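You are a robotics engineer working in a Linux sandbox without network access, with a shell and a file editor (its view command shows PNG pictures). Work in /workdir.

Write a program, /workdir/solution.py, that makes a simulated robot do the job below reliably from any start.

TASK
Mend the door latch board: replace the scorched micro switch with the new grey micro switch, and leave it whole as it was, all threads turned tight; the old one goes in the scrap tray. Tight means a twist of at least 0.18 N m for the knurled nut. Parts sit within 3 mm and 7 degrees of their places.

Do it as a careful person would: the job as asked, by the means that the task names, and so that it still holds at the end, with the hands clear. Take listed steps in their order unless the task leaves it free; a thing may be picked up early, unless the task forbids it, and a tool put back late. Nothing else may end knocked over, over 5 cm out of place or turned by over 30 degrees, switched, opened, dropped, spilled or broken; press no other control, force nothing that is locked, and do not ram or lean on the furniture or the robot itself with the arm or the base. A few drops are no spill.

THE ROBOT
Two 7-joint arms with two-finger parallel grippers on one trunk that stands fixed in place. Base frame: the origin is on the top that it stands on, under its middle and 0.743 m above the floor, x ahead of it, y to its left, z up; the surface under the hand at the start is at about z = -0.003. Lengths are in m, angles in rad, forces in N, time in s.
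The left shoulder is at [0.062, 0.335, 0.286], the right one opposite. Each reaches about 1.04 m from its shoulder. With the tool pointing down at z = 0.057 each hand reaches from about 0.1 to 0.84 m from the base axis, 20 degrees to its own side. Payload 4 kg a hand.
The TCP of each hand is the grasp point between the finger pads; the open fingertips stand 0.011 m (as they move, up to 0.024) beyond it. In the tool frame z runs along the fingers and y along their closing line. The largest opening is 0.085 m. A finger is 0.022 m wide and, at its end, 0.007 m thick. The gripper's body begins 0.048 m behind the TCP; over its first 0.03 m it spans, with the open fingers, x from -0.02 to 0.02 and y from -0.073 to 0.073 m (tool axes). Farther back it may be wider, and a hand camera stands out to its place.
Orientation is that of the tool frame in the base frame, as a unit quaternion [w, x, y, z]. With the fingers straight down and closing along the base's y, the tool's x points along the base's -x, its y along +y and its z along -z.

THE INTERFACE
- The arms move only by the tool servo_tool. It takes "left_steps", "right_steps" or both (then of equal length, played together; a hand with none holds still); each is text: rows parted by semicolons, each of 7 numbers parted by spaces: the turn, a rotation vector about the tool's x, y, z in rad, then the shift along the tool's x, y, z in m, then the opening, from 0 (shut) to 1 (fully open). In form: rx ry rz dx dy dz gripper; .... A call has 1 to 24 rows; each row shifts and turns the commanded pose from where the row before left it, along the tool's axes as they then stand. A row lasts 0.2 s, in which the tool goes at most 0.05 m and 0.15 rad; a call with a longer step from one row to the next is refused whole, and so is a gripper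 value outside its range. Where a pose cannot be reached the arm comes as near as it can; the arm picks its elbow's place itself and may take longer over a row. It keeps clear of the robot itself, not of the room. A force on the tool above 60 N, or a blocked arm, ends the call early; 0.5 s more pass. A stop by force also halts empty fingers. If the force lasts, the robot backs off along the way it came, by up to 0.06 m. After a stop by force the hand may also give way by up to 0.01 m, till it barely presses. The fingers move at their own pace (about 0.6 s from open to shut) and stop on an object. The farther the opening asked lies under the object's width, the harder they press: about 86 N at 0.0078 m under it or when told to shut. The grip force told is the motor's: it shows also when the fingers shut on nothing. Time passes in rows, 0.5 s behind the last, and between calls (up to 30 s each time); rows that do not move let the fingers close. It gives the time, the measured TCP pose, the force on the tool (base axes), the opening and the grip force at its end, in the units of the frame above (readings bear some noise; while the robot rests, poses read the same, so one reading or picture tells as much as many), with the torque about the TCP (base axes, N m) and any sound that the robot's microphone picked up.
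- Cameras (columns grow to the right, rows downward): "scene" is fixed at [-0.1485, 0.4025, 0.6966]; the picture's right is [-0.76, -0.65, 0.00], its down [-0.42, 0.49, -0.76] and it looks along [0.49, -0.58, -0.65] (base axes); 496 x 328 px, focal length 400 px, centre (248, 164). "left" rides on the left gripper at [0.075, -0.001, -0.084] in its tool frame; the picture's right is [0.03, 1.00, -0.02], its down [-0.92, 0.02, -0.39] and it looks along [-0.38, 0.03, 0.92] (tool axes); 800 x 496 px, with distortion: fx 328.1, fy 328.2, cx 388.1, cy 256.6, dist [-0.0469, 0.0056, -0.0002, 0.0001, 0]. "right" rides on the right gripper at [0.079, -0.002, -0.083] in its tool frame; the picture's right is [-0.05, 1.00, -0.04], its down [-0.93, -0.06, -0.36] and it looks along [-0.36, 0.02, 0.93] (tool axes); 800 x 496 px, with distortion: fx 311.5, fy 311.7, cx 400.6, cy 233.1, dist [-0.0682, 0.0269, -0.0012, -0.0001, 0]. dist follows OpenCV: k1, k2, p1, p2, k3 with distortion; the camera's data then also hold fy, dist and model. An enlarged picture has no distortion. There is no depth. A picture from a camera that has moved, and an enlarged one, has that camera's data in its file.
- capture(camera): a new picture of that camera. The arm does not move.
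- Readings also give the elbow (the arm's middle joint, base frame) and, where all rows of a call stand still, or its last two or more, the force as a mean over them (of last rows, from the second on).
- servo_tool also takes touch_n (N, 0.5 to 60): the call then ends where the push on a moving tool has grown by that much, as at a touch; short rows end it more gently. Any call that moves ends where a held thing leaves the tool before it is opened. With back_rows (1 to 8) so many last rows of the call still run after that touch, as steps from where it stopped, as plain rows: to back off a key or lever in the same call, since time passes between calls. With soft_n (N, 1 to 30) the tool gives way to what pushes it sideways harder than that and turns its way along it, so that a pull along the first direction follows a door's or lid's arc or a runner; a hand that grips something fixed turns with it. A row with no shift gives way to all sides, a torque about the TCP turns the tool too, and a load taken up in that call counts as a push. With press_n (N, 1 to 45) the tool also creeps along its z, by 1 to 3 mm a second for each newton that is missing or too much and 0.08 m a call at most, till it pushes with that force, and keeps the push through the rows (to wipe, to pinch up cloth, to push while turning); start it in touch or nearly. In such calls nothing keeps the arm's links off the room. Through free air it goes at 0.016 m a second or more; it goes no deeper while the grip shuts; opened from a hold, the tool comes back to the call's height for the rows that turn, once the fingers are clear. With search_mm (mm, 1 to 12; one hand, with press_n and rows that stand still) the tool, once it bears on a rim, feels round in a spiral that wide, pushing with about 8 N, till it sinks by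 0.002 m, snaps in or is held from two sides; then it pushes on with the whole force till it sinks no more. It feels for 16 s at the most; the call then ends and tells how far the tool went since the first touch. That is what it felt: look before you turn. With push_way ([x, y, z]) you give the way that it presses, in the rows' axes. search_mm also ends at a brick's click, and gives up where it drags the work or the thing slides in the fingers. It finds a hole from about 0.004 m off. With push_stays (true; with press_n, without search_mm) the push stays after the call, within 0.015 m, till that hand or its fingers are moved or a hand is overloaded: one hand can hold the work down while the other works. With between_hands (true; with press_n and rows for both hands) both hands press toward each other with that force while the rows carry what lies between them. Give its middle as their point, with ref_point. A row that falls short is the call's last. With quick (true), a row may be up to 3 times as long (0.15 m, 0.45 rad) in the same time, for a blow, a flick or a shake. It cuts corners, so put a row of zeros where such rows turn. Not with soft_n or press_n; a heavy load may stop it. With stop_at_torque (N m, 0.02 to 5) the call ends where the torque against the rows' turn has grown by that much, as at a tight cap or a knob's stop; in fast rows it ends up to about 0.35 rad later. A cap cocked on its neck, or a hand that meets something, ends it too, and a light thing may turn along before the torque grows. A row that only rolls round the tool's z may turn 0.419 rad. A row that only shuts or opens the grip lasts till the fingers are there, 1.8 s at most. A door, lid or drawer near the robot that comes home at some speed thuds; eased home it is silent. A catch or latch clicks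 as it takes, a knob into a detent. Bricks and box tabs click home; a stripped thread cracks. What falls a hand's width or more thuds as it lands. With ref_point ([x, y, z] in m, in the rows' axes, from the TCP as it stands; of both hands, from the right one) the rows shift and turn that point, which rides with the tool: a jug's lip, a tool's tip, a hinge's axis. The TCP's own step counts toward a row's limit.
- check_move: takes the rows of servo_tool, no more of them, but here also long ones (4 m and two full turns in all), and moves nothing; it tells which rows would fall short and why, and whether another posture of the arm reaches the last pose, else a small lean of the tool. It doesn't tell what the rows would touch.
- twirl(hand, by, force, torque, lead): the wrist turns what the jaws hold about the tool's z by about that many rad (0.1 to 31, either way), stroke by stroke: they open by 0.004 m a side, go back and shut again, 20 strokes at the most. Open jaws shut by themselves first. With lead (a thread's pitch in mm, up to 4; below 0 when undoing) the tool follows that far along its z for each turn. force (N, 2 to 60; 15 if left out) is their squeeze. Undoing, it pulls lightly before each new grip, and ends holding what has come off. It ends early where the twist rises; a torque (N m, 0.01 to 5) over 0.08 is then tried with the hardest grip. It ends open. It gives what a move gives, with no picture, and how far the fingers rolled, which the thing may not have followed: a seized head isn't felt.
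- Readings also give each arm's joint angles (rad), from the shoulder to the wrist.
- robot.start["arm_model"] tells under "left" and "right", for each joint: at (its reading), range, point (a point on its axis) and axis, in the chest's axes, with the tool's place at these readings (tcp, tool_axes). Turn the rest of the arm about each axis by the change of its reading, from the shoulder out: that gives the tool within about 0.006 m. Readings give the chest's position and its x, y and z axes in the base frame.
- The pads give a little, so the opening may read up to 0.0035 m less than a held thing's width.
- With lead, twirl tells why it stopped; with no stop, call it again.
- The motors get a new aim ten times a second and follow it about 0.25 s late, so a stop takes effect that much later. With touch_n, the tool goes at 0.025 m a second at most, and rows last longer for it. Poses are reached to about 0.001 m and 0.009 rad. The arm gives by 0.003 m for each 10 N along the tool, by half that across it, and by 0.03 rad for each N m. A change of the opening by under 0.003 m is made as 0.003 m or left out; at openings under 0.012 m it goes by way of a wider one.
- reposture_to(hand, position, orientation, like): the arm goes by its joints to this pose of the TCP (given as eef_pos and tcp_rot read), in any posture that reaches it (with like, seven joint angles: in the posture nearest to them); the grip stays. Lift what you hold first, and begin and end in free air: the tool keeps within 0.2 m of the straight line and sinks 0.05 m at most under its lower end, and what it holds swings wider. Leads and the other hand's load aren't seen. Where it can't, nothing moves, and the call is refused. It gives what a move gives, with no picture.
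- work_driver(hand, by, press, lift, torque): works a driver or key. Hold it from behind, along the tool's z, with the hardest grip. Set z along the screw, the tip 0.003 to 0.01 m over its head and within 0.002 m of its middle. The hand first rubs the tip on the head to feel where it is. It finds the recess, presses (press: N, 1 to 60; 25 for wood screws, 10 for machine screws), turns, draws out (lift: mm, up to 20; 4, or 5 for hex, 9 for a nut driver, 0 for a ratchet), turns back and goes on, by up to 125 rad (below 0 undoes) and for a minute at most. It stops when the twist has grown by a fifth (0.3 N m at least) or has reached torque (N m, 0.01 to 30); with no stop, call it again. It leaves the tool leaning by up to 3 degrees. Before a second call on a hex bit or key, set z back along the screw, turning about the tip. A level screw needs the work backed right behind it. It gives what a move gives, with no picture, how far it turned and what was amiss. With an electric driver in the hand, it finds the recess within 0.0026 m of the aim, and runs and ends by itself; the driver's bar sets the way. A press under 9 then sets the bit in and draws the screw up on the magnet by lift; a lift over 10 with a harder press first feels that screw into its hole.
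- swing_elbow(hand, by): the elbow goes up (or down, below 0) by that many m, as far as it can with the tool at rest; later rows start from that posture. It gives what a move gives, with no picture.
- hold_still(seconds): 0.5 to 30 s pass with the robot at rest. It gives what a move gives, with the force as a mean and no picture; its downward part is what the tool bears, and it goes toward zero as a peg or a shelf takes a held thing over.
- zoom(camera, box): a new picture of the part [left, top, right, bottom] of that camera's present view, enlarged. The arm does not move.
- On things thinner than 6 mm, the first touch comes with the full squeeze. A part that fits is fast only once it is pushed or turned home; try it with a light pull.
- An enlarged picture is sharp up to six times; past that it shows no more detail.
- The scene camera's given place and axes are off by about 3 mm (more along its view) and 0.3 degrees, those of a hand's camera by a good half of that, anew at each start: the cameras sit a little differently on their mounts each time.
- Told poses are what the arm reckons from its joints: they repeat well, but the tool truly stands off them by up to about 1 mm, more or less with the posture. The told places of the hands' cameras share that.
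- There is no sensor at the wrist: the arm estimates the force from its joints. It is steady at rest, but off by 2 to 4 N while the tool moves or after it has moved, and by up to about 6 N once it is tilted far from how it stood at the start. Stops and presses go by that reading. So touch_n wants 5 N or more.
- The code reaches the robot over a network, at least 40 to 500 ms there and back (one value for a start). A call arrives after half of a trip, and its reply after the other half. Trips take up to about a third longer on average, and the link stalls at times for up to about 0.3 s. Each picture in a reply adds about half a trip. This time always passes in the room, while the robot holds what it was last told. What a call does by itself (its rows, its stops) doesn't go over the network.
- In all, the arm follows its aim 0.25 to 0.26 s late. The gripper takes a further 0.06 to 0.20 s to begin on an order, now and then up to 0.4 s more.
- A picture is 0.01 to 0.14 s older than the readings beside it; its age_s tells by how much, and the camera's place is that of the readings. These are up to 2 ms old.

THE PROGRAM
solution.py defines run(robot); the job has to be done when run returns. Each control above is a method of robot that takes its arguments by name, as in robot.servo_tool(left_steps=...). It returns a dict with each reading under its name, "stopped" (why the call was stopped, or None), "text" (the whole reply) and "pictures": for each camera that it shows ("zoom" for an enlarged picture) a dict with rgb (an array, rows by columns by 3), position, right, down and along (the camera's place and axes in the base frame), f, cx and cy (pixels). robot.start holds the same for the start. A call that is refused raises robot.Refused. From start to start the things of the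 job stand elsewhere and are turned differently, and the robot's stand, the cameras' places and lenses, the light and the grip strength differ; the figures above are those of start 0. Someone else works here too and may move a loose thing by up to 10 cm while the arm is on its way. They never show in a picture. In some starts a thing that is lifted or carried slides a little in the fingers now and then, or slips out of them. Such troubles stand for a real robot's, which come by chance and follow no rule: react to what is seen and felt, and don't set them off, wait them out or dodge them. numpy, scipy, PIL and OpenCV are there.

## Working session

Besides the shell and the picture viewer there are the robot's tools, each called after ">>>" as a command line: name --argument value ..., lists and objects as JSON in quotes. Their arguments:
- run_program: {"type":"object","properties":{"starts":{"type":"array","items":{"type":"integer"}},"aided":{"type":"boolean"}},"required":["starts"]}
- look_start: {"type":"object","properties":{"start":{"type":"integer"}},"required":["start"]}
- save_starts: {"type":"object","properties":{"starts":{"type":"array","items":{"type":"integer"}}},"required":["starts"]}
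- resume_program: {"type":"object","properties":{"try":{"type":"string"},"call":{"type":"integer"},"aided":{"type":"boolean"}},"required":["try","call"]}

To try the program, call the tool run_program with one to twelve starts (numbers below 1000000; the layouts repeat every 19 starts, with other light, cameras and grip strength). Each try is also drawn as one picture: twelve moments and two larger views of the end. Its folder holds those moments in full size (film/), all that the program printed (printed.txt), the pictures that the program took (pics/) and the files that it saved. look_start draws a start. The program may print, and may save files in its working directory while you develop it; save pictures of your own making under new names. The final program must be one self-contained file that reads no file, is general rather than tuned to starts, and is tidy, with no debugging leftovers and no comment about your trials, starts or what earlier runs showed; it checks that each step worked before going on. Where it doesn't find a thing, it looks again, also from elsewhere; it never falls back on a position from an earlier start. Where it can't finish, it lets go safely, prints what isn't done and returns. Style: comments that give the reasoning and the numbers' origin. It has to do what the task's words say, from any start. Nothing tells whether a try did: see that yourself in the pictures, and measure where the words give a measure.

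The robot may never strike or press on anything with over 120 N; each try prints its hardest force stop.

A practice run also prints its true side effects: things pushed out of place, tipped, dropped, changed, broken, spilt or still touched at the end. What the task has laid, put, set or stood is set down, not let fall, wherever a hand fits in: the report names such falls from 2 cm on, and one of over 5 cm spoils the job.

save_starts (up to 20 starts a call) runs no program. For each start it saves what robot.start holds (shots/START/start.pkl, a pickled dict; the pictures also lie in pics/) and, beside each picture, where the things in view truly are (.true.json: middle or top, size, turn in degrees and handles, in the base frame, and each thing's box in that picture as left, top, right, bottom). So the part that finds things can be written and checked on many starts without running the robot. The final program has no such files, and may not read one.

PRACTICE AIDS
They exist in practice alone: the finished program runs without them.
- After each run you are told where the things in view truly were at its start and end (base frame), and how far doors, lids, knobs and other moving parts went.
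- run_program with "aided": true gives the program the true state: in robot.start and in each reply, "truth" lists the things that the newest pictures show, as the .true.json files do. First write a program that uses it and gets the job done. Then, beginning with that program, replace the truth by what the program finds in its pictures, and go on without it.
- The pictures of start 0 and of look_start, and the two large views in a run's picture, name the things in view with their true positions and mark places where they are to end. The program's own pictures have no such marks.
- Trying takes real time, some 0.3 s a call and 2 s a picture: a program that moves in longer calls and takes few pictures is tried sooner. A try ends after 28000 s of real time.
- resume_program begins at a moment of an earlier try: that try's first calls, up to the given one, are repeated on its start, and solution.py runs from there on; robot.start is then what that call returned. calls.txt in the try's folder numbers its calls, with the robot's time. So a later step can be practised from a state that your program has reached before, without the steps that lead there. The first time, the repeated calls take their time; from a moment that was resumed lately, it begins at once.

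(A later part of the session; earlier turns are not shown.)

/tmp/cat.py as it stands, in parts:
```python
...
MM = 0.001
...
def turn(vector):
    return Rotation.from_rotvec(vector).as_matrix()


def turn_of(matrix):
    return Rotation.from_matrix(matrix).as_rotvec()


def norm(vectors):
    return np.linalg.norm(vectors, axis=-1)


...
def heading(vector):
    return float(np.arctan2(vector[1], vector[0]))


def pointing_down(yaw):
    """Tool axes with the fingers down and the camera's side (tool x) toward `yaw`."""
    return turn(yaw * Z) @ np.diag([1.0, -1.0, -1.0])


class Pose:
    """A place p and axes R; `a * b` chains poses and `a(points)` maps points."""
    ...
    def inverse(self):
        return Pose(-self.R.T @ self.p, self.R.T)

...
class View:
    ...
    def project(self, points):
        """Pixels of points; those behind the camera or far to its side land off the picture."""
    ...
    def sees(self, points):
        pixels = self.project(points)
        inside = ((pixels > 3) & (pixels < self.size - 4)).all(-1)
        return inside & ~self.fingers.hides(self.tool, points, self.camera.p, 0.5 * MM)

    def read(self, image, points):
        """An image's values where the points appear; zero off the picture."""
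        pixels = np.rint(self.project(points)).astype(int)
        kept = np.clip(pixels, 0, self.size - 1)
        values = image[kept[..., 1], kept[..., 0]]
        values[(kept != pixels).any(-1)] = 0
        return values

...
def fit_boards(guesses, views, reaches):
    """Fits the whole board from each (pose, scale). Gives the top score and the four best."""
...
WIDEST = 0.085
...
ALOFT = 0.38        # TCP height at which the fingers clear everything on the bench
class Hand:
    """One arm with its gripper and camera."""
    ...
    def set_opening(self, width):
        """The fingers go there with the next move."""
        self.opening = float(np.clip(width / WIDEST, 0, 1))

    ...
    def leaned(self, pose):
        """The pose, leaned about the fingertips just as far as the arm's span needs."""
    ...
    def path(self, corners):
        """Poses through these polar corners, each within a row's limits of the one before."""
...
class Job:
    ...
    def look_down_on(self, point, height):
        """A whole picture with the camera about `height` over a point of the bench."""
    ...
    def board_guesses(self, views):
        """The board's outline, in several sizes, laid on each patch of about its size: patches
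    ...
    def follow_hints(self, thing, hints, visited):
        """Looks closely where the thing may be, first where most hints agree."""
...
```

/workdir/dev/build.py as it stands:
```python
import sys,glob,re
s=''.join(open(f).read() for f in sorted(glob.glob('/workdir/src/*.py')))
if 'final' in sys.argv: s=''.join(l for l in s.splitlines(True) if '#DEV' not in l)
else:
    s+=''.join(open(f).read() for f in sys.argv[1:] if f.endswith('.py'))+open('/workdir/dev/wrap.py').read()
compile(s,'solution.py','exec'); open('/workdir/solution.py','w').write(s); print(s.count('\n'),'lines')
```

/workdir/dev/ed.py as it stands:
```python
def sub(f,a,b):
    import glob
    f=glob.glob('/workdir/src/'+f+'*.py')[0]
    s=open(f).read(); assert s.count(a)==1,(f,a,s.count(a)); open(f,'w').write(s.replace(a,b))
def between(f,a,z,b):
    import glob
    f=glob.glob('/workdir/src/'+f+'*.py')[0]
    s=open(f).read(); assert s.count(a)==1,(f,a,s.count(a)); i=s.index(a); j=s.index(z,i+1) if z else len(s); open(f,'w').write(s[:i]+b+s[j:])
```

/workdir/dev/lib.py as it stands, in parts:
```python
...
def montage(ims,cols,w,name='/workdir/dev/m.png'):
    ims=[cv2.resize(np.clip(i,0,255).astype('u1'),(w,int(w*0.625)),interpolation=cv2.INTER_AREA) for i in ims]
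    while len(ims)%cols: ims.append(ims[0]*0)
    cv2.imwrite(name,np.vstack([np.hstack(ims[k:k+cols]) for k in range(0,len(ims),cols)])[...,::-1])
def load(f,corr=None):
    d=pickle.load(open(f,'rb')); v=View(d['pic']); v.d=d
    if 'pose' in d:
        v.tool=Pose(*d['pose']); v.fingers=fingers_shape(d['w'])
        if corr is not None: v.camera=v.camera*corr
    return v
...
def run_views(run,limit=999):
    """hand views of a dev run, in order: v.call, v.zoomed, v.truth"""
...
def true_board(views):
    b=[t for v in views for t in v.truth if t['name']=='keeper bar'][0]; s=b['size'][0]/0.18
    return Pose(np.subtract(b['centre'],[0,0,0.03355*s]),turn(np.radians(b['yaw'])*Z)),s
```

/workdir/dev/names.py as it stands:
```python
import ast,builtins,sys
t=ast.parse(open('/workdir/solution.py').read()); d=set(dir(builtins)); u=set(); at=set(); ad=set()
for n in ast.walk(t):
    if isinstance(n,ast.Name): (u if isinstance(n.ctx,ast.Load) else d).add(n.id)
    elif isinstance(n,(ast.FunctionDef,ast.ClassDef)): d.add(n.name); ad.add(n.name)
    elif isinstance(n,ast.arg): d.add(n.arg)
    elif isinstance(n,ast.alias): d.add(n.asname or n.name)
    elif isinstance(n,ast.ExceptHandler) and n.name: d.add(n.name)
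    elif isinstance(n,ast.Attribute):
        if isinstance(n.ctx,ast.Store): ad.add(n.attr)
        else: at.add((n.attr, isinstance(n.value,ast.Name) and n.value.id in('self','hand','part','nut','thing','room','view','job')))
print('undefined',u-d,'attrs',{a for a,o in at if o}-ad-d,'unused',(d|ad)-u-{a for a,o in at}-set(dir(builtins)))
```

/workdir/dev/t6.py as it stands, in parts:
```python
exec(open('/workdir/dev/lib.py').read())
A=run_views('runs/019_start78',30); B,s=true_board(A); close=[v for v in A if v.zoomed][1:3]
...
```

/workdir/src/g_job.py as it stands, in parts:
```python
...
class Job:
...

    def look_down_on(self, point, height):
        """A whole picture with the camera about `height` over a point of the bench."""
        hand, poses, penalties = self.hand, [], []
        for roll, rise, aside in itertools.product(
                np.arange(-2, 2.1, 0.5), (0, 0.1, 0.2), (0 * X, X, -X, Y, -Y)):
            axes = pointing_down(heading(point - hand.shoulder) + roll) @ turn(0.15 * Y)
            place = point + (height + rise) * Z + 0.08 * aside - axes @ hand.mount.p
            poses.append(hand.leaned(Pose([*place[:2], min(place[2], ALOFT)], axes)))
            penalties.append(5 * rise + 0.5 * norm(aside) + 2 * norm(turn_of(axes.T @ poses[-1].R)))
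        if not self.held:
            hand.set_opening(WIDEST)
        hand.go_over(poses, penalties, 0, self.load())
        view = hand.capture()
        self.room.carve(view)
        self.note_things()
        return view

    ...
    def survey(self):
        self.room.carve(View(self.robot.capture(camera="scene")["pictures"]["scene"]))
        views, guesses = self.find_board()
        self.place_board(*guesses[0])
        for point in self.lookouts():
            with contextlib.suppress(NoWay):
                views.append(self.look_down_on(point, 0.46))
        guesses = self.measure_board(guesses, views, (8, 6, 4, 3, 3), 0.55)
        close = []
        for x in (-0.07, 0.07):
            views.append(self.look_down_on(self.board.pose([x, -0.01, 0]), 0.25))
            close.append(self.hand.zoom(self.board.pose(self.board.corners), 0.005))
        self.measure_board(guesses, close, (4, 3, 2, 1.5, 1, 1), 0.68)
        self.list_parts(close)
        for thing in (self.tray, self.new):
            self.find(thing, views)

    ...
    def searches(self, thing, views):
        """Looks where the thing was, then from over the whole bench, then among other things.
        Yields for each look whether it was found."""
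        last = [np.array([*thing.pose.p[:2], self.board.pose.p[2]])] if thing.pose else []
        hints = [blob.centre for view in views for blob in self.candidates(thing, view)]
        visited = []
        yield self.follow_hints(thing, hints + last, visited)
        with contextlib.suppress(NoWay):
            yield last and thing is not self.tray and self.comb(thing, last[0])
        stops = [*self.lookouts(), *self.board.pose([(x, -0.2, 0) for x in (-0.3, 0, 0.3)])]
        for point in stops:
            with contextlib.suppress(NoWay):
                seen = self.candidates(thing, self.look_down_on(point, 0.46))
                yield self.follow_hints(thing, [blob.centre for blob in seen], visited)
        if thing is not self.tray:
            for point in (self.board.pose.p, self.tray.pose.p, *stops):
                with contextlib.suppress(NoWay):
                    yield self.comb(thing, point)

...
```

```bash
cd /workdir && cat > /tmp/t11.py <<'E'
exec(open('dev/lib.py').read())
V=[v for v in run_views('runs/028_start204',30) if not v.zoomed and v.call<100]
ims=[]
for v in V:
    p=np.array([0.739,-0.01,0.013]); print(v.call,v.camera.p,v.project(p).round(),v.sees(p[None]))
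    im=v.rgb.astype('u1').copy(); cv2.putText(im,str(v.call),(5,40),0,1.5,(255,255,0),3); ims.append(im)
montage(ims[:18],6,300)
E
python3 /tmp/t11.py; sed -n 1,75p runs/028_start204/log.txt | grep go_over | cut -c1-150
```

```text
9 [0.3394 0.0625 0.4774] [ 257. -141.] [False]
13 [0.2279 0.0757 0.4571] [-293. -838.] [False]
16 [ 0.3713 -0.0522  0.4573] [160. -82.] [False]
19 [ 0.5497 -0.0492  0.4571] [302.   9.] [ True]
22 [0.7278 0.055  0.4568] [453. 105.] [ True]
25 [0.4467 0.1492 0.4578] [ 465. -223.] [False]
28 [0.5168 0.0598 0.2496] [ 790. -981.] [False]
32 [0.3767 0.0567 0.2493] [ -414. -1082.] [False]
36 [ 0.6585 -0.0092  0.3189] [378.  33.] [ True]
40 [0.2262 0.0733 0.4603] [-287. -831.] [False]
43 [ 0.3698 -0.0535  0.4608] [159. -79.] [False]
46 [ 0.5489 -0.05    0.4608] [303.   8.] [ True]
49 [0.7263 0.0535 0.4607] [452. 103.] [ True]
52 [0.4439 0.1477 0.4602] [ 460. -217.] [False]
55 [0.7433 0.2533 0.4598] [604. 125.] [ True]
58 [0.4418 0.2486 0.4603] [ 633. -215.] [False]
61 [0.4592 0.2185 0.4188] [ 613. -257.] [False]
65 [0.1432 0.2417 0.46  ] [170. 364.] [False]
72 [0.3382 0.0611 0.4804] [ 255. -140.] [False]
76 [0.2271 0.0739 0.4579] [ 21. -16.] [False]
79 [ 0.3702 -0.0544  0.4569] [139.  80.] [ True]
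82 [ 0.5493 -0.0501  0.4575] [303.   8.] [ True]
85 [0.7227 0.0566 0.4593] [448. 137.] [ True]
88 [0.4449 0.1485 0.4578] [662.   6.] [ True]
91 [0.5163 0.0595 0.25  ] [ 734. -168.] [False]
    go_over 0 1 cost 4.9e-05 gap [0.056 0.159] route gap [0.056 0.159] top 0.4333 [0.332 -0.764 0.38 -0 0 -0.25]
    go_over 60 135 cost 0.0007773 gap [0.039 0.097] route gap [0.039 0.097] top 0.38 [0.24 -0.983 0.363 -0.007 -0.001 -0.15]
    go_over 60 135 cost 0.0001046 gap [0.133 0.284] route gap [0.133 0.097] top 0.38 [0.428 -0.885 0.363 -0.004 -0.001 -0.15]
    go_over 60 135 cost 0.0001173 gap [0.111 0.411] route gap [0.111 0.284] top 0.38 [0.555 -0.655 0.363 -0.003 -0 -0.15]
    go_over 60 135 cost 0.01089 gap [0.114 0.513] route gap [0.114 0.411] top 0.38 [0.658 -0.388 0.363 -0.002 -0 -0.155]
    go_over 60 135 cost 0.0003416 gap [0.083 0.218] route gap [0.083 0.218] top 0.38 [0.362 -0.433 0.363 -0.004 -0.001 -0.15]
    go_over 75 135 cost 0.05646 gap [0.043 0.339] route gap [0.043 0.218] top 0.38 [0.474 -0.597 0.155 0.563 0.08 -0.127]
    go_over 60 135 cost 0.02861 gap [0.075 0.21] route gap [0.043 0.21] top 0.1547 [0.354 -0.707 0.155 -0.005 -0.001 -0.15]
    go_over 62 135 cost 0.5057 gap [0.069 0.48] route gap [0.063 0.21] top 0.224 [0.623 -0.519 0.224 0.055 0.008 -0.15]
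    go_over 60 135 cost 0.003387 gap [0.207 0.098] route gap [0.079 0.098] top 0.38 [0.241 -0.989 0.365 -0.007 -0.001 -0.15]
    go_over 60 135 cost 5.546e-05 gap [0.164 0.284] route gap [0.164 0.098] top 0.38 [0.428 -0.889 0.365 -0.004 -0.001 -0.15]
    go_over 60 135 cost 8.146e-05 gap [0.141 0.411] route gap [0.141 0.284] top 0.38 [0.554 -0.658 0.365 -0.003 -0 -0.15]
    go_over 60 135 cost 0.0169 gap [0.148 0.511] route gap [0.148 0.411] top 0.38 [0.657 -0.391 0.365 -0.002 -0 -0.158]
    go_over 60 135 cost 0.0002706 gap [0.101 0.218] route gap [0.101 0.218] top 0.38 [0.361 -0.438 0.365 -0.004 -0.001 -0.15]
    go_over 60 135 cost 7.857e-05 gap [0.075 0.479] route gap [0.075 0.217] top 0.38 [0.622 -0.109 0.365 -0.003 -0 -0.15]
    go_over 60 135 cost 0.0003714 gap [0.1 0.183] route gap [0.097 0.183] top 0.38 [0.327 -0.207 0.365 -0.005 -0.001 -0.15]
    go_over 65 135 cost 0.5003 gap [0.057 0.206] route gap [0.057 0.183] top 0.38 [0.349 -0.269 0.324 -0.005 -0.001 -0.15]
    go_over 0 135 cost 0.237 gap [0.087 0.044] route gap [0.082 0.044] top 0.38 [0.161 -0.445 0.365 -2.372 -0.104 0.108]
    go_over 0 1 cost 0.6122 gap [0.2 0.159] route gap [0.133 0.044] top 0.3955 [0.332 -0.764 0.38 -0 0 -0.25]
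    go_over 45 135 cost 0.1441 gap [0.229 0.119] route gap [0.2 0.119] top 0.38 [0.252 -0.864 0.363 -0.629 -0.088 -0.121]
    go_over 45 135 cost 0.391 gap [0.17 0.303] route gap [0.17 0.119] top 0.38 [0.438 -0.817 0.363 -0.574 -0.081 -0.126]
    go_over 60 135 cost 0.2079 gap [0.138 0.412] route gap [0.138 0.303] top 0.38 [0.555 -0.657 0.363 -0.003 -0 -0.15]
    go_over 75 135 cost 0.2224 gap [0.167 0.512] route gap [0.155 0.411] top 0.38 [0.664 -0.437 0.363 0.547 0.078 -0.181]
    go_over 90 135 cost 0.1436 gap [0.133 0.277] route gap [0.133 0.277] top 0.38 [0.394 -0.579 0.363 1.138 0.136 -0.063]
    go_over 90 135 cost 0.5012 gap [0.083 0.373] route gap [0.083 0.276] top 0.38 [0.498 -0.644 0.155 1.109 0.134 -0.067]
    go_over 90 135 cost 0.2498 gap [0.097 0.24] route gap [0.083 0.24] top 0.1554 [0.386 -0.853 0.155 1.14 0.136 -0.063]
    go_over 60 135 cost 0.1596 gap [0.101 0.549] route gap [0.078 0.247] top 0.2236 [0.692 -0.462 0.224 -0.002 -0 -0.15]
    go_over 60 135 cost 0.06237 gap [0.098 0.067] route gap [0.029 0.067] top 0.2235 [0.211 -0.646 0.212 -0.007 -0.001 -0.15]
```

View /workdir/dev/m.png

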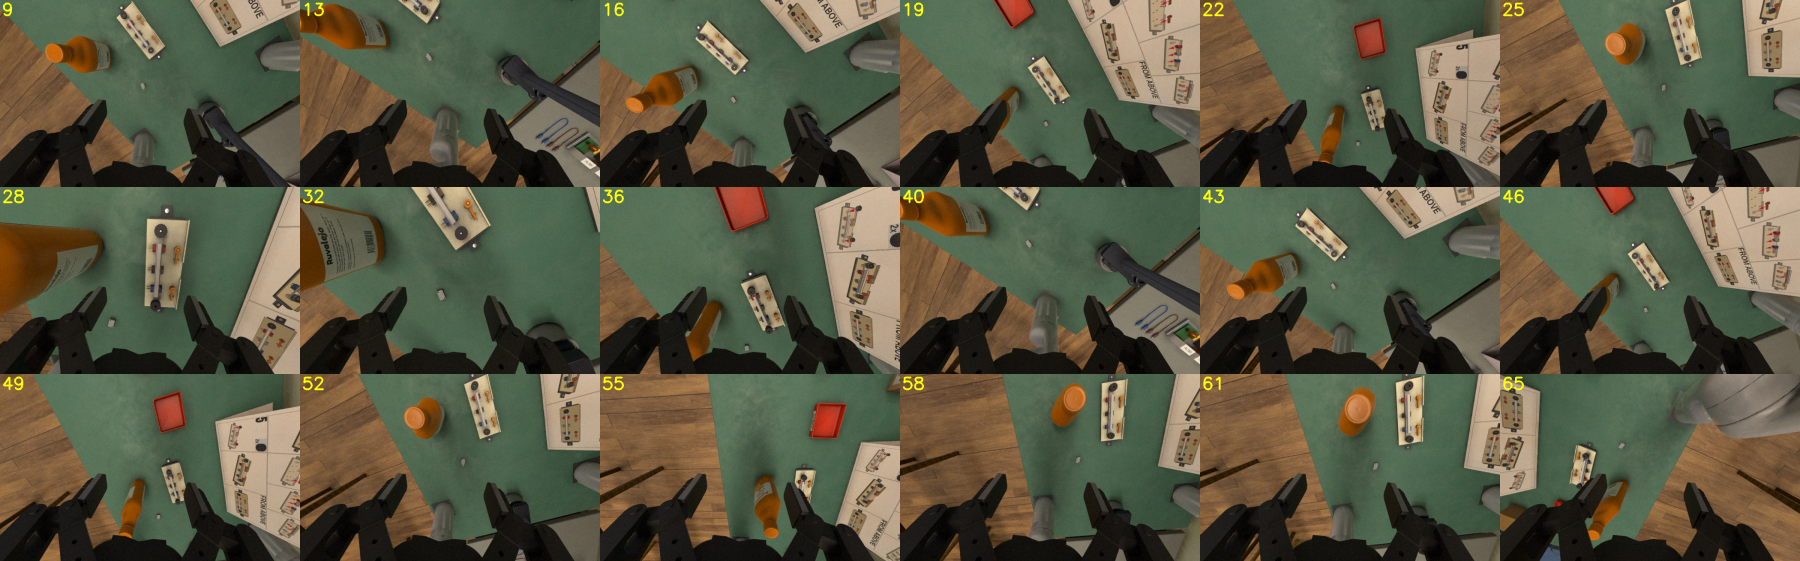

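```bash
cd /workdir && cat > /tmp/t12.py <<'E'
exec(open('dev/lib.py').read())
P=[]
for f in sorted(glob.glob('shots/*/start.pkl')):
    class Rb: start=pickle.load(open(f,'rb'))
    h=Hand(Rb(),'left'); a=h.mount.R[:,2]; P.append((np.arcsin(-a[0]),np.arcsin(a[1]),*h.mount.p,np.arctan(h.whole_view.centre[1]/h.whole_view.focal[1])))
P=np.array(P); print(np.sort(P[:,0]).round(2)); print(P.min(0),P.max(0))
v=run_views('runs/028_start204',2)[1]; print('204',np.arcsin(-(v.tool.inverse()*v.camera).R[0,2]))
A=run_views('runs/028_start201',9); V=[v for v in A if not v.zoomed and v.call<=25]; print([v.call for v in V])
job=Job(Rb()); tb,s=true_board(A)
sc,G=fit_boards(job.board_guesses(V[:1]),V[:1],(6,4,3,3))
for p,k in G: print('guess',(tb.inverse()*p).p/MM,k/s)
for reaches in ((8,6,4,3,3),(16,12,8,6,4,3,3),(8,8,6,6,4,3,3)):
  for g in G:
    t=time.time(); sc,R=fit_boards([g],V,reaches); print(reaches,round(sc,2),((tb.inverse()*R[0][0]).p/MM).round(1),round(R[0][1]/s,3),round(time.time()-t,2))
E
python3 /tmp/t12.py
```

```text
[0.36 0.36 0.37 0.37 0.37 0.38 0.38 0.38 0.38 0.38 0.39 0.39 0.39 0.39 0.39 0.39 0.4  0.4  0.41 0.42 0.42 0.42 0.42 0.43 0.44 0.45 0.46 0.46 0.46 0.46 0.47
 0.47 0.47 0.49 0.49 0.49 0.51 0.52 0.52 0.53]
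[ 0.3585 -0.0693  0.0741 -0.0063 -0.0868  0.5941] [ 0.5321  0.0695  0.0853  0.005  -0.0795  0.8045]
204 0.5111465556887071
[9, 13, 16, 19, 22, 25]
guess [-0.6848  4.8973  3.2526] 0.996902207817243
guess [-2.7911  5.0612  3.8691] 0.97654282628146
guess [-1.5904  5.626   2.9207] 1.0307206542487566
guess [-5.3012  5.4876  2.8919] 1.0662818269145933
(8, 6, 4, 3, 3) 0.53 [ 0.6  4.3 -0.4] 1.004 0.23
(8, 6, 4, 3, 3) 0.51 [ 0.6  4.5 -0.3] 1.004 0.22
(8, 6, 4, 3, 3) 0.51 [ 0.6  4.5 -0.3] 1.004 0.22
(8, 6, 4, 3, 3) 0.44 [-1.2  2.3 -1.5] 1.034 0.22
(16, 12, 8, 6, 4, 3, 3) 0.74 [ 0.5 -0.2 -0.5] 1.004 0.34
(16, 12, 8, 6, 4, 3, 3) 0.74 [ 0.5 -0.2 -0.5] 1.004 0.31
(16, 12, 8, 6, 4, 3, 3) 0.74 [ 0.5 -0.2 -0.5] 1.005 0.31
(16, 12, 8, 6, 4, 3, 3) 0.74 [ 0.5 -0.2 -0.5] 1.004 0.32
(8, 8, 6, 6, 4, 3, 3) 0.69 [ 0.6 -0.  -0.5] 1.005 0.31
(8, 8, 6, 6, 4, 3, 3) 0.53 [ 0.6  4.  -0.5] 1.004 0.31
(8, 8, 6, 6, 4, 3, 3) 0.53 [ 0.6  4.2 -0.4] 1.004 0.31
(8, 8, 6, 6, 4, 3, 3) 0.74 [ 0.5 -0.2 -0.5] 1.005 0.31
```

```bash
cd /workdir && cat > /tmp/t13.py <<'E'
exec(open('dev/lib.py').read())
import os, multiprocessing as mp
class Rb: start=pickle.load(open('shots/0/start.pkl','rb'))
def one(r):
  try:
    A=run_views(r,9); V=[v for v in A if not v.zoomed and v.camera.p[2]>0.4][:6]
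    job=Job(Rb()); tb,s=true_board(A)
    sc,G=fit_boards(job.board_guesses(V[:1]),V[:1],(6,4,3,3))
    if sc<0.62: return None
    out=[]
    for reaches in ((8,6,4,3,3),(16,12,8,6,4,3,3)):
        sc,R=fit_boards(G,V,reaches); out+=[sc,norm((tb.inverse()*R[0][0]).p/MM)]
    return r,out
  except Exception as e: return None
seen={}
for r in sorted(glob.glob('runs/0*_start*')):
    if os.path.exists(r+'/views.pkl'): seen[r.split('start')[1]]=r
with mp.Pool(4) as p: res=[x for x in p.map(one,list(seen.values())) if x]
M=np.array([o for _,o in res]); print(len(M),M.min(0),M.mean(0),M.max(0))
for r,o in res:
    if abs(o[0]-o[2])>0.04 or min(o[0],o[2])<0.66: print(r,np.round(o,2))
E
OMP_NUM_THREADS=1 timeout 550 python3 /tmp/t13.py
```

```text
44 [0.5281 0.6827 0.6966 0.6867] [0.7728 1.8087 0.7778 1.7294] [0.8418 4.3178 0.8413 2.9028]
runs/028_start201 [0.53 4.32 0.74 0.74]
```

```bash
cd /workdir && cat > /tmp/e3.py <<'E'
exec(open('/workdir/dev/ed.py').read())
sub('g_job','(8, 6, 4, 3, 3), 0.55','(16, 12, 8, 6, 4, 3, 3), 0.55')
between('g_job','    def look_down_on','        if not self.held:\n            hand.set_opening(WIDEST)','''    def look_down_on(self, point, height):
        """A whole picture with the camera about `height` over a point of the bench. The camera
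        looks back at the fingers; the hand leans so that the point shows between them and the
        picture's edge, 0.22 rad off its middle."""
        hand, poses, penalties = self.hand, [], []
        lean = np.arcsin(-hand.mount.R[0, 2]) - 0.22
        for roll, rise, aside in itertools.product(
                np.arange(-2, 2.1, 0.5), (0, 0.1, 0.2), (0 * X, X, -X, Y, -Y)):
            axes = pointing_down(heading(point - hand.shoulder) + roll) @ turn(lean * Y)
            place = point + (height + rise) * Z + 0.08 * aside - axes @ hand.mount.p
            poses.append(hand.leaned(Pose([*place[:2], min(place[2], ALOFT)], axes)))
            _, down, along = (poses[-1] * hand.mount).inverse()(point)
            penalties.append(5 * rise + 0.5 * norm(aside) + 2 * norm(turn_of(axes.T @ poses[-1].R))
                             + 10 * max(-down / along - 0.3, 0))
''')
sub('g_job','''        visited = []
        yield self.follow_hints(thing, hints + last, visited)
''','''        yield self.follow_hints(thing, hints + last, [])
''')
sub('g_job','''        for point in stops:
            with contextlib.suppress(NoWay):
                seen''','''        visited = []
        for point in stops:
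            with contextlib.suppress(NoWay):
                seen''')
E
python3 /tmp/e3.py && python3 dev/names.py; python3 dev/build.py; awk 'length>100 && !/#DEV/' src/*.py | head
```

```text
undefined set() attrs set() unused {'__mul__', 'n', '__getattr__', '_', '__call__'}
2040 lines
```

>>> run_program --starts '[204,210,211,212,213,214,215,216,217,218]' --aided true

```text
start 204: the program ran to its end; ended at 932 s after 531 calls; force stops 0; side effects: none; picture: runs/029_start204/film.png
truly, at the start (base frame, m): cam lever middle [0.48, 0.01, 0.02], turned -179.0 degrees; cam lever middle [0.393, 0.008, 0.02], turned -179.0 degrees; red micro switch middle [0.491, 0.051, 0.019], turned 91.0 degrees; grey micro switch middle [0.277, 0.16, 0.004], turned 164.0 degrees; blue micro switch middle [0.402, 0.05, 0.019], turned 91.0 degrees; keeper bar middle [0.448, 0.046, 0.031], turned -179.0 degrees; knurled nut middle [0.523, 0.048, 0.036], turned -27.0 degrees; knurled nut middle [0.372, 0.045, 0.035], turned -179.0 degrees; scorched micro switch middle [0.447, 0.051, 0.019], turned 91.0 degrees; latch scrap top [0.739, -0.01, 0.003], turned 178.0 degrees; latch leaflet middle [0.442, -0.275, 0.14], turned -178.0 degrees; bleach bottle middle [0.463, 0.225, 0.132], turned 62.0 degrees
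truly, at the end (base frame, m): cam lever middle [0.48, 0.01, 0.02], turned -179.0 degrees; cam lever middle [0.393, 0.008, 0.02], turned -179.0 degrees; red micro switch middle [0.491, 0.051, 0.019], turned 91.0 degrees; grey micro switch middle [0.447, 0.05, 0.019], turned 91.0 degrees; blue micro switch middle [0.402, 0.05, 0.019], turned 91.0 degrees; keeper bar middle [0.447, 0.046, 0.031], turned -179.0 degrees; knurled nut middle [0.523, 0.048, 0.035], turned -169.0 degrees; knurled nut middle [0.372, 0.045, 0.035], turned 27.0 degrees; scorched micro switch middle [0.738, -0.01, 0.008], turned 118.0 degrees; latch scrap top [0.738, -0.01, 0.003], turned 178.0 degrees; bleach bottle middle [0.463, 0.225, 0.132], turned 62.0 degrees
The board is mended.

start 210: the program ran to its end; ended at 1045 s after 532 calls; force stops 0; side effects: none; picture: runs/029_start210/film.png
truly, at the start (base frame, m): cam lever middle [0.264, -0.131, 0.017], turned -86.0 degrees; cam lever middle [0.269, -0.219, 0.017], turned -86.0 degrees; red micro switch middle [0.222, -0.122, 0.016], turned -176.0 degrees; grey micro switch middle [0.127, -0.244, 0.001], turned 37.0 degrees; blue micro switch middle [0.227, -0.212, 0.016], turned -176.0 degrees; keeper bar middle [0.228, -0.166, 0.029], turned -86.0 degrees; knurled nut middle [0.224, -0.089, 0.033], turned -86.0 degrees; knurled nut middle [0.233, -0.243, 0.033], turned -86.0 degrees; scorched micro switch middle [0.224, -0.167, 0.016], turned -176.0 degrees; latch scrap top [0.289, 0.103, 0.0], turned -85.0 degrees; latch leaflet middle [0.468, -0.263, 0.134], turned -97.0 degrees; latte mug middle [0.25, -0.643, 0.064], turned 143.0 degrees; switch carton middle [0.543, 0.265, 0.03], turned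 -24.0 degrees; scrap tray middle [0.289, 0.103, 0.01], turned -85.0 degrees; cleaner bottle middle [0.375, 0.346, 0.122], turned -53.0 degrees
truly, at the end (base frame, m): cam lever middle [0.264, -0.131, 0.017], turned -86.0 degrees; cam lever middle [0.269, -0.219, 0.017], turned -86.0 degrees; red micro switch middle [0.222, -0.122, 0.016], turned -176.0 degrees; grey micro switch middle [0.225, -0.167, 0.016], turned -176.0 degrees; blue micro switch middle [0.227, -0.213, 0.016], turned -176.0 degrees; keeper bar middle [0.229, -0.165, 0.029], turned -87.0 degrees; knurled nut middle [0.224, -0.089, 0.033], turned -87.0 degrees; knurled nut middle [0.233, -0.243, 0.033], turned -105.0 degrees; scorched micro switch middle [0.292, 0.103, 0.005], turned -175.0 degrees; latch scrap top [0.289, 0.103, 0.0], turned -85.0 degrees; cleaner bottle middle [0.375, 0.346, 0.122], turned -53.0 degrees; scrap tray middle [0.289, 0.103, 0.01], turned -85.0 degrees; switch carton middle [0.543, 0.265, 0.03], turned -24.0 degrees
The board is mended.

start 211: the program ran to its end; ended at 1023 s after 582 calls; force stops 0; side effects: none; picture: runs/029_start211/film.png
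truly, at the start (base frame, m): cam lever middle [0.241, -0.104, 0.022], turned -49.0 degrees; cam lever middle [0.302, -0.175, 0.022], turned -49.0 degrees; red micro switch middle [0.199, -0.123, 0.021], turned -139.0 degrees; grey micro switch middle [0.237, 0.016, 0.005], turned 111.0 degrees; blue micro switch middle [0.262, -0.196, 0.021], turned -139.0 degrees; keeper bar middle [0.233, -0.156, 0.034], turned -49.0 degrees; knurled nut middle [0.18, -0.094, 0.04], turned 89.0 degrees; knurled nut middle [0.286, -0.218, 0.039], turned 128.0 degrees; scorched micro switch middle [0.231, -0.159, 0.021], turned -139.0 degrees; latch scrap top [0.113, 0.088, 0.004], turned -41.0 degrees; travel mug middle [0.405, -0.331, 0.088], turned -105.0 degrees; latch leaflet middle [0.509, -0.024, 0.128], turned -38.0 degrees
truly, at the end (base frame, m): cam lever middle [0.241, -0.104, 0.022], turned -49.0 degrees; cam lever middle [0.302, -0.175, 0.022], turned -49.0 degrees; red micro switch middle [0.199, -0.123, 0.021], turned -139.0 degrees; grey micro switch middle [0.231, -0.159, 0.021], turned -140.0 degrees; blue micro switch middle [0.262, -0.196, 0.021], turned -139.0 degrees; keeper bar middle [0.233, -0.155, 0.034], turned -50.0 degrees; knurled nut middle [0.18, -0.094, 0.039], turned -77.0 degrees; knurled nut middle [0.286, -0.218, 0.039], turned -72.0 degrees; scorched micro switch middle [0.114, 0.087, 0.009], turned 169.0 degrees; latch scrap top [0.113, 0.088, 0.004], turned -41.0 degrees; latch leaflet middle [0.509, -0.024, 0.128], turned -38.0 degrees
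The board is mended.

start 212: the program ran to its end; ended at 1175 s after 719 calls; force stops 0; side effects: none; picture: runs/029_start212/film.png
truly, at the start (base frame, m): cam lever middle [0.303, -0.127, 0.015], turned -84.0 degrees; cam lever middle [0.313, -0.225, 0.015], turned -84.0 degrees; red micro switch middle [0.255, -0.119, 0.014], turned -174.0 degrees; grey micro switch middle [0.154, -0.155, -0.002], turned -150.0 degrees; blue micro switch middle [0.266, -0.219, 0.014], turned -174.0 degrees; keeper bar middle [0.265, -0.167, 0.028], turned -84.0 degrees; knurled nut middle [0.256, -0.082, 0.033], turned -84.0 degrees; knurled nut middle [0.274, -0.253, 0.034], turned 12.0 degrees; scorched micro switch middle [0.26, -0.169, 0.014], turned -174.0 degrees; latch scrap top [0.292, 0.098, -0.004], turned -84.0 degrees; cordless drill middle [0.415, -0.568, 0.103], turned 122.0 degrees; latch leaflet middle [0.548, -0.096, 0.131], turned -77.0 degrees; kitchen cleaner spray middle [0.677, -0.465, 0.127], turned -52.0 degrees; switch carton middle [0.551, 0.274, 0.025], turned -78.0 degrees; scrap tray middle [0.292, 0.098, 0.006], turned -84.0 degrees
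truly, at the end (base frame, m): cam lever middle [0.303, -0.127, 0.015], turned -84.0 degrees; cam lever middle [0.313, -0.225, 0.015], turned -84.0 degrees; red micro switch middle [0.255, -0.119, 0.014], turned -174.0 degrees; grey micro switch middle [0.26, -0.169, 0.014], turned -174.0 degrees; blue micro switch middle [0.266, -0.219, 0.014], turned -174.0 degrees; keeper bar middle [0.265, -0.168, 0.028], turned -84.0 degrees; knurled nut middle [0.256, -0.082, 0.033], turned -35.0 degrees; knurled nut middle [0.274, -0.253, 0.033], turned 103.0 degrees; scorched micro switch middle [0.294, 0.098, 0.001], turned -174.0 degrees; latch scrap top [0.292, 0.098, -0.004], turned -84.0 degrees; scrap tray middle [0.292, 0.098, 0.006], turned -84.0 degrees
Setback: stopped in row 4 (left hand): the held thing left the tool; the commanded pose is now the measured one
Setback: the first nut was not found
The board is mended.

start 213: the program ran to its end; ended at 1205 s after 687 calls; force stops 0; side effects: none; picture: runs/029_start213/film.png
truly, at the start (base frame, m): cam lever middle [0.405, -0.034, 0.013], turned 175.0 degrees; cam lever middle [0.313, -0.026, 0.013], turned 175.0 degrees; red micro switch middle [0.42, 0.009, 0.012], turned 85.0 degrees; grey micro switch middle [0.214, 0.072, -0.003], turned -83.0 degrees; blue micro switch middle [0.327, 0.017, 0.012], turned 85.0 degrees; keeper bar middle [0.374, 0.008, 0.025], turned 175.0 degrees; knurled nut middle [0.454, 0.002, 0.03], turned 175.0 degrees; knurled nut middle [0.294, 0.015, 0.03], turned 175.0 degrees; scorched micro switch middle [0.374, 0.013, 0.012], turned 85.0 degrees; latch scrap top [0.665, -0.075, -0.005], turned -179.0 degrees; latch leaflet middle [0.318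, -0.18, 0.128], turned 175.0 degrees; scrap tray middle [0.665, -0.075, 0.005], turned -179.0 degrees
truly, at the end (base frame, m): cam lever middle [0.405, -0.034, 0.013], turned 175.0 degrees; cam lever middle [0.313, -0.026, 0.013], turned 175.0 degrees; red micro switch middle [0.42, 0.009, 0.012], turned 85.0 degrees; grey micro switch middle [0.374, 0.013, 0.012], turned 85.0 degrees; blue micro switch middle [0.327, 0.017, 0.012], turned 85.0 degrees; keeper bar middle [0.375, 0.008, 0.025], turned 175.0 degrees; knurled nut middle [0.454, 0.002, 0.03], turned 72.0 degrees; knurled nut middle [0.294, 0.015, 0.03], turned 69.0 degrees; scorched micro switch middle [0.666, -0.075, 0.0], turned 31.0 degrees; latch scrap top [0.665, -0.075, -0.005], turned -179.0 degrees
The board is mended.

start 214: the program ran to its end; ended at 1431 s after 726 calls; force stops 0; side effects: none; picture: runs/029_start214/film.png
truly, at the start (base frame, m): cam lever middle [0.203, -0.163, 0.023], turned -91.0 degrees; cam lever middle [0.201, -0.265, 0.023], turned -91.0 degrees; red micro switch middle [0.155, -0.149, 0.022], turned 179.0 degrees; grey micro switch middle [0.199, -0.387, 0.005], turned -170.0 degrees; blue micro switch middle [0.153, -0.253, 0.022], turned 179.0 degrees; keeper bar middle [0.159, -0.2, 0.036], turned -91.0 degrees; knurled nut middle [0.161, -0.111, 0.043], turned 132.0 degrees; knurled nut middle [0.157, -0.288, 0.042], turned -91.0 degrees; scorched micro switch middle [0.154, -0.201, 0.022], turned 179.0 degrees; latch scrap top [0.24, 0.075, 0.003], turned -85.0 degrees; latch leaflet middle [0.481, -0.226, 0.13], turned -96.0 degrees; cordless drill middle [0.108, -0.563, 0.11], turned -39.0 degrees; scrap tray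 middle [0.24, 0.075, 0.012], turned -85.0 degrees; switch carton middle [0.54, 0.266, 0.036], turned -43.0 degrees
truly, at the end (base frame, m): cam lever middle [0.203, -0.163, 0.023], turned -91.0 degrees; cam lever middle [0.201, -0.265, 0.023], turned -91.0 degrees; red micro switch middle [0.155, -0.149, 0.022], turned 179.0 degrees; grey micro switch middle [0.154, -0.201, 0.022], turned 179.0 degrees; blue micro switch middle [0.153, -0.252, 0.022], turned 179.0 degrees; keeper bar middle [0.159, -0.2, 0.036], turned -91.0 degrees; knurled nut middle [0.161, -0.111, 0.042], turned 96.0 degrees; knurled nut middle [0.157, -0.288, 0.042], turned 5.0 degrees; scorched micro switch middle [0.238, 0.076, 0.009], turned -115.0 degrees; latch scrap top [0.24, 0.075, 0.003], turned -85.0 degrees; switch carton middle [0.54, 0.266, 0.036], turned -43.0 degrees
The board is mended.

start 215: the program ran to its end; ended at 981 s after 555 calls; force stops 0; side effects: none; picture: runs/029_start215/film.png
truly, at the start (base frame, m): cam lever middle [0.223, -0.101, 0.018], turned -94.0 degrees; cam lever middle [0.217, -0.188, 0.018], turned -94.0 degrees; red micro switch middle [0.183, -0.086, 0.017], turned 176.0 degrees; grey micro switch middle [-0.016, -0.291, 0.002], turned 75.0 degrees; blue micro switch middle [0.176, -0.175, 0.017], turned 176.0 degrees; keeper bar middle [0.184, -0.13, 0.029], turned -94.0 degrees; knurled nut middle [0.189, -0.054, 0.034], turned -94.0 degrees; knurled nut middle [0.178, -0.206, 0.034], turned -94.0 degrees; scorched micro switch middle [0.179, -0.13, 0.017], turned 176.0 degrees; latch scrap top [0.274, 0.142, 0.001], turned -107.0 degrees; travel mug middle [0.534, -0.478, 0.085], turned 114.0 degrees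; cordless drill middle [0.341, -0.518, 0.108], turned -52.0 degrees; latch leaflet middle [0.498, -0.139, 0.135], turned -88.0 degrees; scrap tray middle [0.274, 0.142, 0.01], turned -107.0 degrees
truly, at the end (base frame, m): cam lever middle [0.223, -0.101, 0.018], turned -94.0 degrees; cam lever middle [0.217, -0.188, 0.018], turned -94.0 degrees; red micro switch middle [0.183, -0.086, 0.017], turned 176.0 degrees; grey micro switch middle [0.179, -0.131, 0.017], turned 176.0 degrees; blue micro switch middle [0.176, -0.175, 0.017], turned 176.0 degrees; keeper bar middle [0.184, -0.13, 0.029], turned -94.0 degrees; knurled nut middle [0.189, -0.054, 0.034], turned -144.0 degrees; knurled nut middle [0.178, -0.206, 0.034], turned 82.0 degrees; scorched micro switch middle [0.276, 0.142, 0.006], turned 163.0 degrees; latch scrap top [0.274, 0.142, 0.001], turned -107.0 degrees; scrap tray middle [0.274, 0.142, 0.01], turned -107.0 degrees
The board is mended.

start 216: the program ran to its end; ended at 3818 s after 715 calls; force stops 0; side effects: none; picture: runs/029_start216/film.png
truly, at the start (base frame, m): cam lever middle [0.293, -0.122, 0.02], turned -48.0 degrees; cam lever middle [0.358, -0.194, 0.02], turned -48.0 degrees; red micro switch middle [0.25, -0.144, 0.019], turned -138.0 degrees; grey micro switch middle [0.45, -0.176, 0.003], turned 52.0 degrees; blue micro switch middle [0.317, -0.217, 0.019], turned -138.0 degrees; keeper bar middle [0.286, -0.176, 0.033], turned -48.0 degrees; knurled nut middle [0.229, -0.114, 0.038], turned -48.0 degrees; knurled nut middle [0.344, -0.239, 0.038], turned -48.0 degrees; scorched micro switch middle [0.284, -0.18, 0.019], turned -138.0 degrees; latch scrap top [0.155, 0.075, 0.001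], turned -35.0 degrees; latch leaflet middle [0.55, -0.091, 0.127], turned -46.0 degrees; pepper mill middle [0.438, 0.238, 0.087], turned 45.0 degrees
truly, at the end (base frame, m): grey micro switch middle [0.45, -0.176, 0.003], turned 52.0 degrees; keeper bar middle [0.286, -0.175, 0.033], turned -48.0 degrees; knurled nut middle [0.34, -0.32, 0.006], turned 74.0 degrees
Setback: the keeper bar does not lift off
Setback: the keeper bar was not found
Setback: the keeper bar was not found
Not done: take off the keeper bar; put the scorched switch in the tray; put in the new switch; see that all switches sit in their seats; put back the keeper bar; put on the first nut; put on the second nut; tighten the second nut; tighten the first nut; see that the old switch lies in the tray; take the hand away

start 217: the program ran to its end; ended at 982 s after 525 calls; force stops 0; side effects: none; picture: runs/029_start217/film.png
truly, at the start (base frame, m): cam lever middle [0.569, -0.042, 0.015], turned 177.0 degrees; cam lever middle [0.468, -0.036, 0.015], turned 177.0 degrees; red micro switch middle [0.585, 0.006, 0.014], turned 87.0 degrees; grey micro switch middle [0.292, 0.112, -0.003], turned -104.0 degrees; blue micro switch middle [0.482, 0.011, 0.014], turned 87.0 degrees; keeper bar middle [0.534, 0.003, 0.028], turned 177.0 degrees; knurled nut middle [0.623, -0.001, 0.034], turned 177.0 degrees; knurled nut middle [0.446, 0.008, 0.034], turned 46.0 degrees; scorched micro switch middle [0.534, 0.008, 0.014], turned 87.0 degrees; latch scrap top [0.777, -0.071, -0.005], turned -177.0 degrees; latch leaflet middle [0.436, -0.264, 0.125], turned -174.0 degrees; vinegar bottle middle [0.356, 0.284, 0.128], turned -44.0 degrees
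truly, at the end (base frame, m): cam lever middle [0.569, -0.042, 0.015], turned 177.0 degrees; cam lever middle [0.468, -0.036, 0.015], turned 177.0 degrees; red micro switch middle [0.586, 0.005, 0.014], turned 87.0 degrees; grey micro switch middle [0.534, 0.008, 0.014], turned 87.0 degrees; blue micro switch middle [0.482, 0.01, 0.014], turned 87.0 degrees; keeper bar middle [0.535, 0.004, 0.028], turned 177.0 degrees; knurled nut middle [0.623, -0.001, 0.034], turned 147.0 degrees; knurled nut middle [0.446, 0.008, 0.034], turned 23.0 degrees; scorched micro switch middle [0.774, -0.069, 0.001], turned 153.0 degrees; latch scrap top [0.776, -0.071, -0.005], turned -177.0 degrees; vinegar bottle middle [0.356, 0.284, 0.128], turned -44.0 degrees
The board is mended.

start 218: the program ran to its end; ended at 954 s after 533 calls; force stops 0; side effects: none; picture: runs/029_start218/film.png
truly, at the start (base frame, m): cam lever middle [0.265, -0.176, 0.02], turned -91.0 degrees; cam lever middle [0.263, -0.264, 0.02], turned -91.0 degrees; red micro switch middle [0.223, -0.163, 0.02], turned 179.0 degrees; grey micro switch middle [0.342, -0.176, 0.004], turned -151.0 degrees; blue micro switch middle [0.221, -0.253, 0.02], turned 179.0 degrees; keeper bar middle [0.226, -0.207, 0.032], turned -91.0 degrees; knurled nut middle [0.228, -0.13, 0.037], turned -145.0 degrees; knurled nut middle [0.224, -0.285, 0.037], turned -91.0 degrees; scorched micro switch middle [0.222, -0.208, 0.02], turned 179.0 degrees; latch scrap top [0.302, 0.051, 0.003], turned -87.0 degrees; latch leaflet middle [0.531, -0.112, 0.134], turned -100.0 degrees; kitchen cleaner spray middle [0.527, -0.471, 0.135], turned -147.0 degrees; pepper mill middle [0.273, -0.459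, 0.09], turned 57.0 degrees; scrap tray middle [0.302, 0.051, 0.013], turned -87.0 degrees; bleach bottle middle [0.341, 0.25, 0.133], turned 106.0 degrees; switch carton middle [0.603, 0.253, 0.033], turned -102.0 degrees
truly, at the end (base frame, m): cam lever middle [0.265, -0.176, 0.02], turned -91.0 degrees; cam lever middle [0.263, -0.264, 0.02], turned -91.0 degrees; red micro switch middle [0.223, -0.163, 0.02], turned 179.0 degrees; grey micro switch middle [0.222, -0.209, 0.02], turned 179.0 degrees; keeper bar middle [0.227, -0.207, 0.032], turned -91.0 degrees; knurled nut middle [0.228, -0.13, 0.037], turned 128.0 degrees; knurled nut middle [0.224, -0.285, 0.037], turned 63.0 degrees; scorched micro switch middle [0.304, 0.051, 0.008], turned 153.0 degrees; latch scrap top [0.302, 0.051, 0.003], turned -87.0 degrees; bleach bottle middle [0.341, 0.25, 0.133], turned 106.0 degrees; scrap tray middle [0.302, 0.051, 0.013], turned -87.0 degrees
The board is mended.
```

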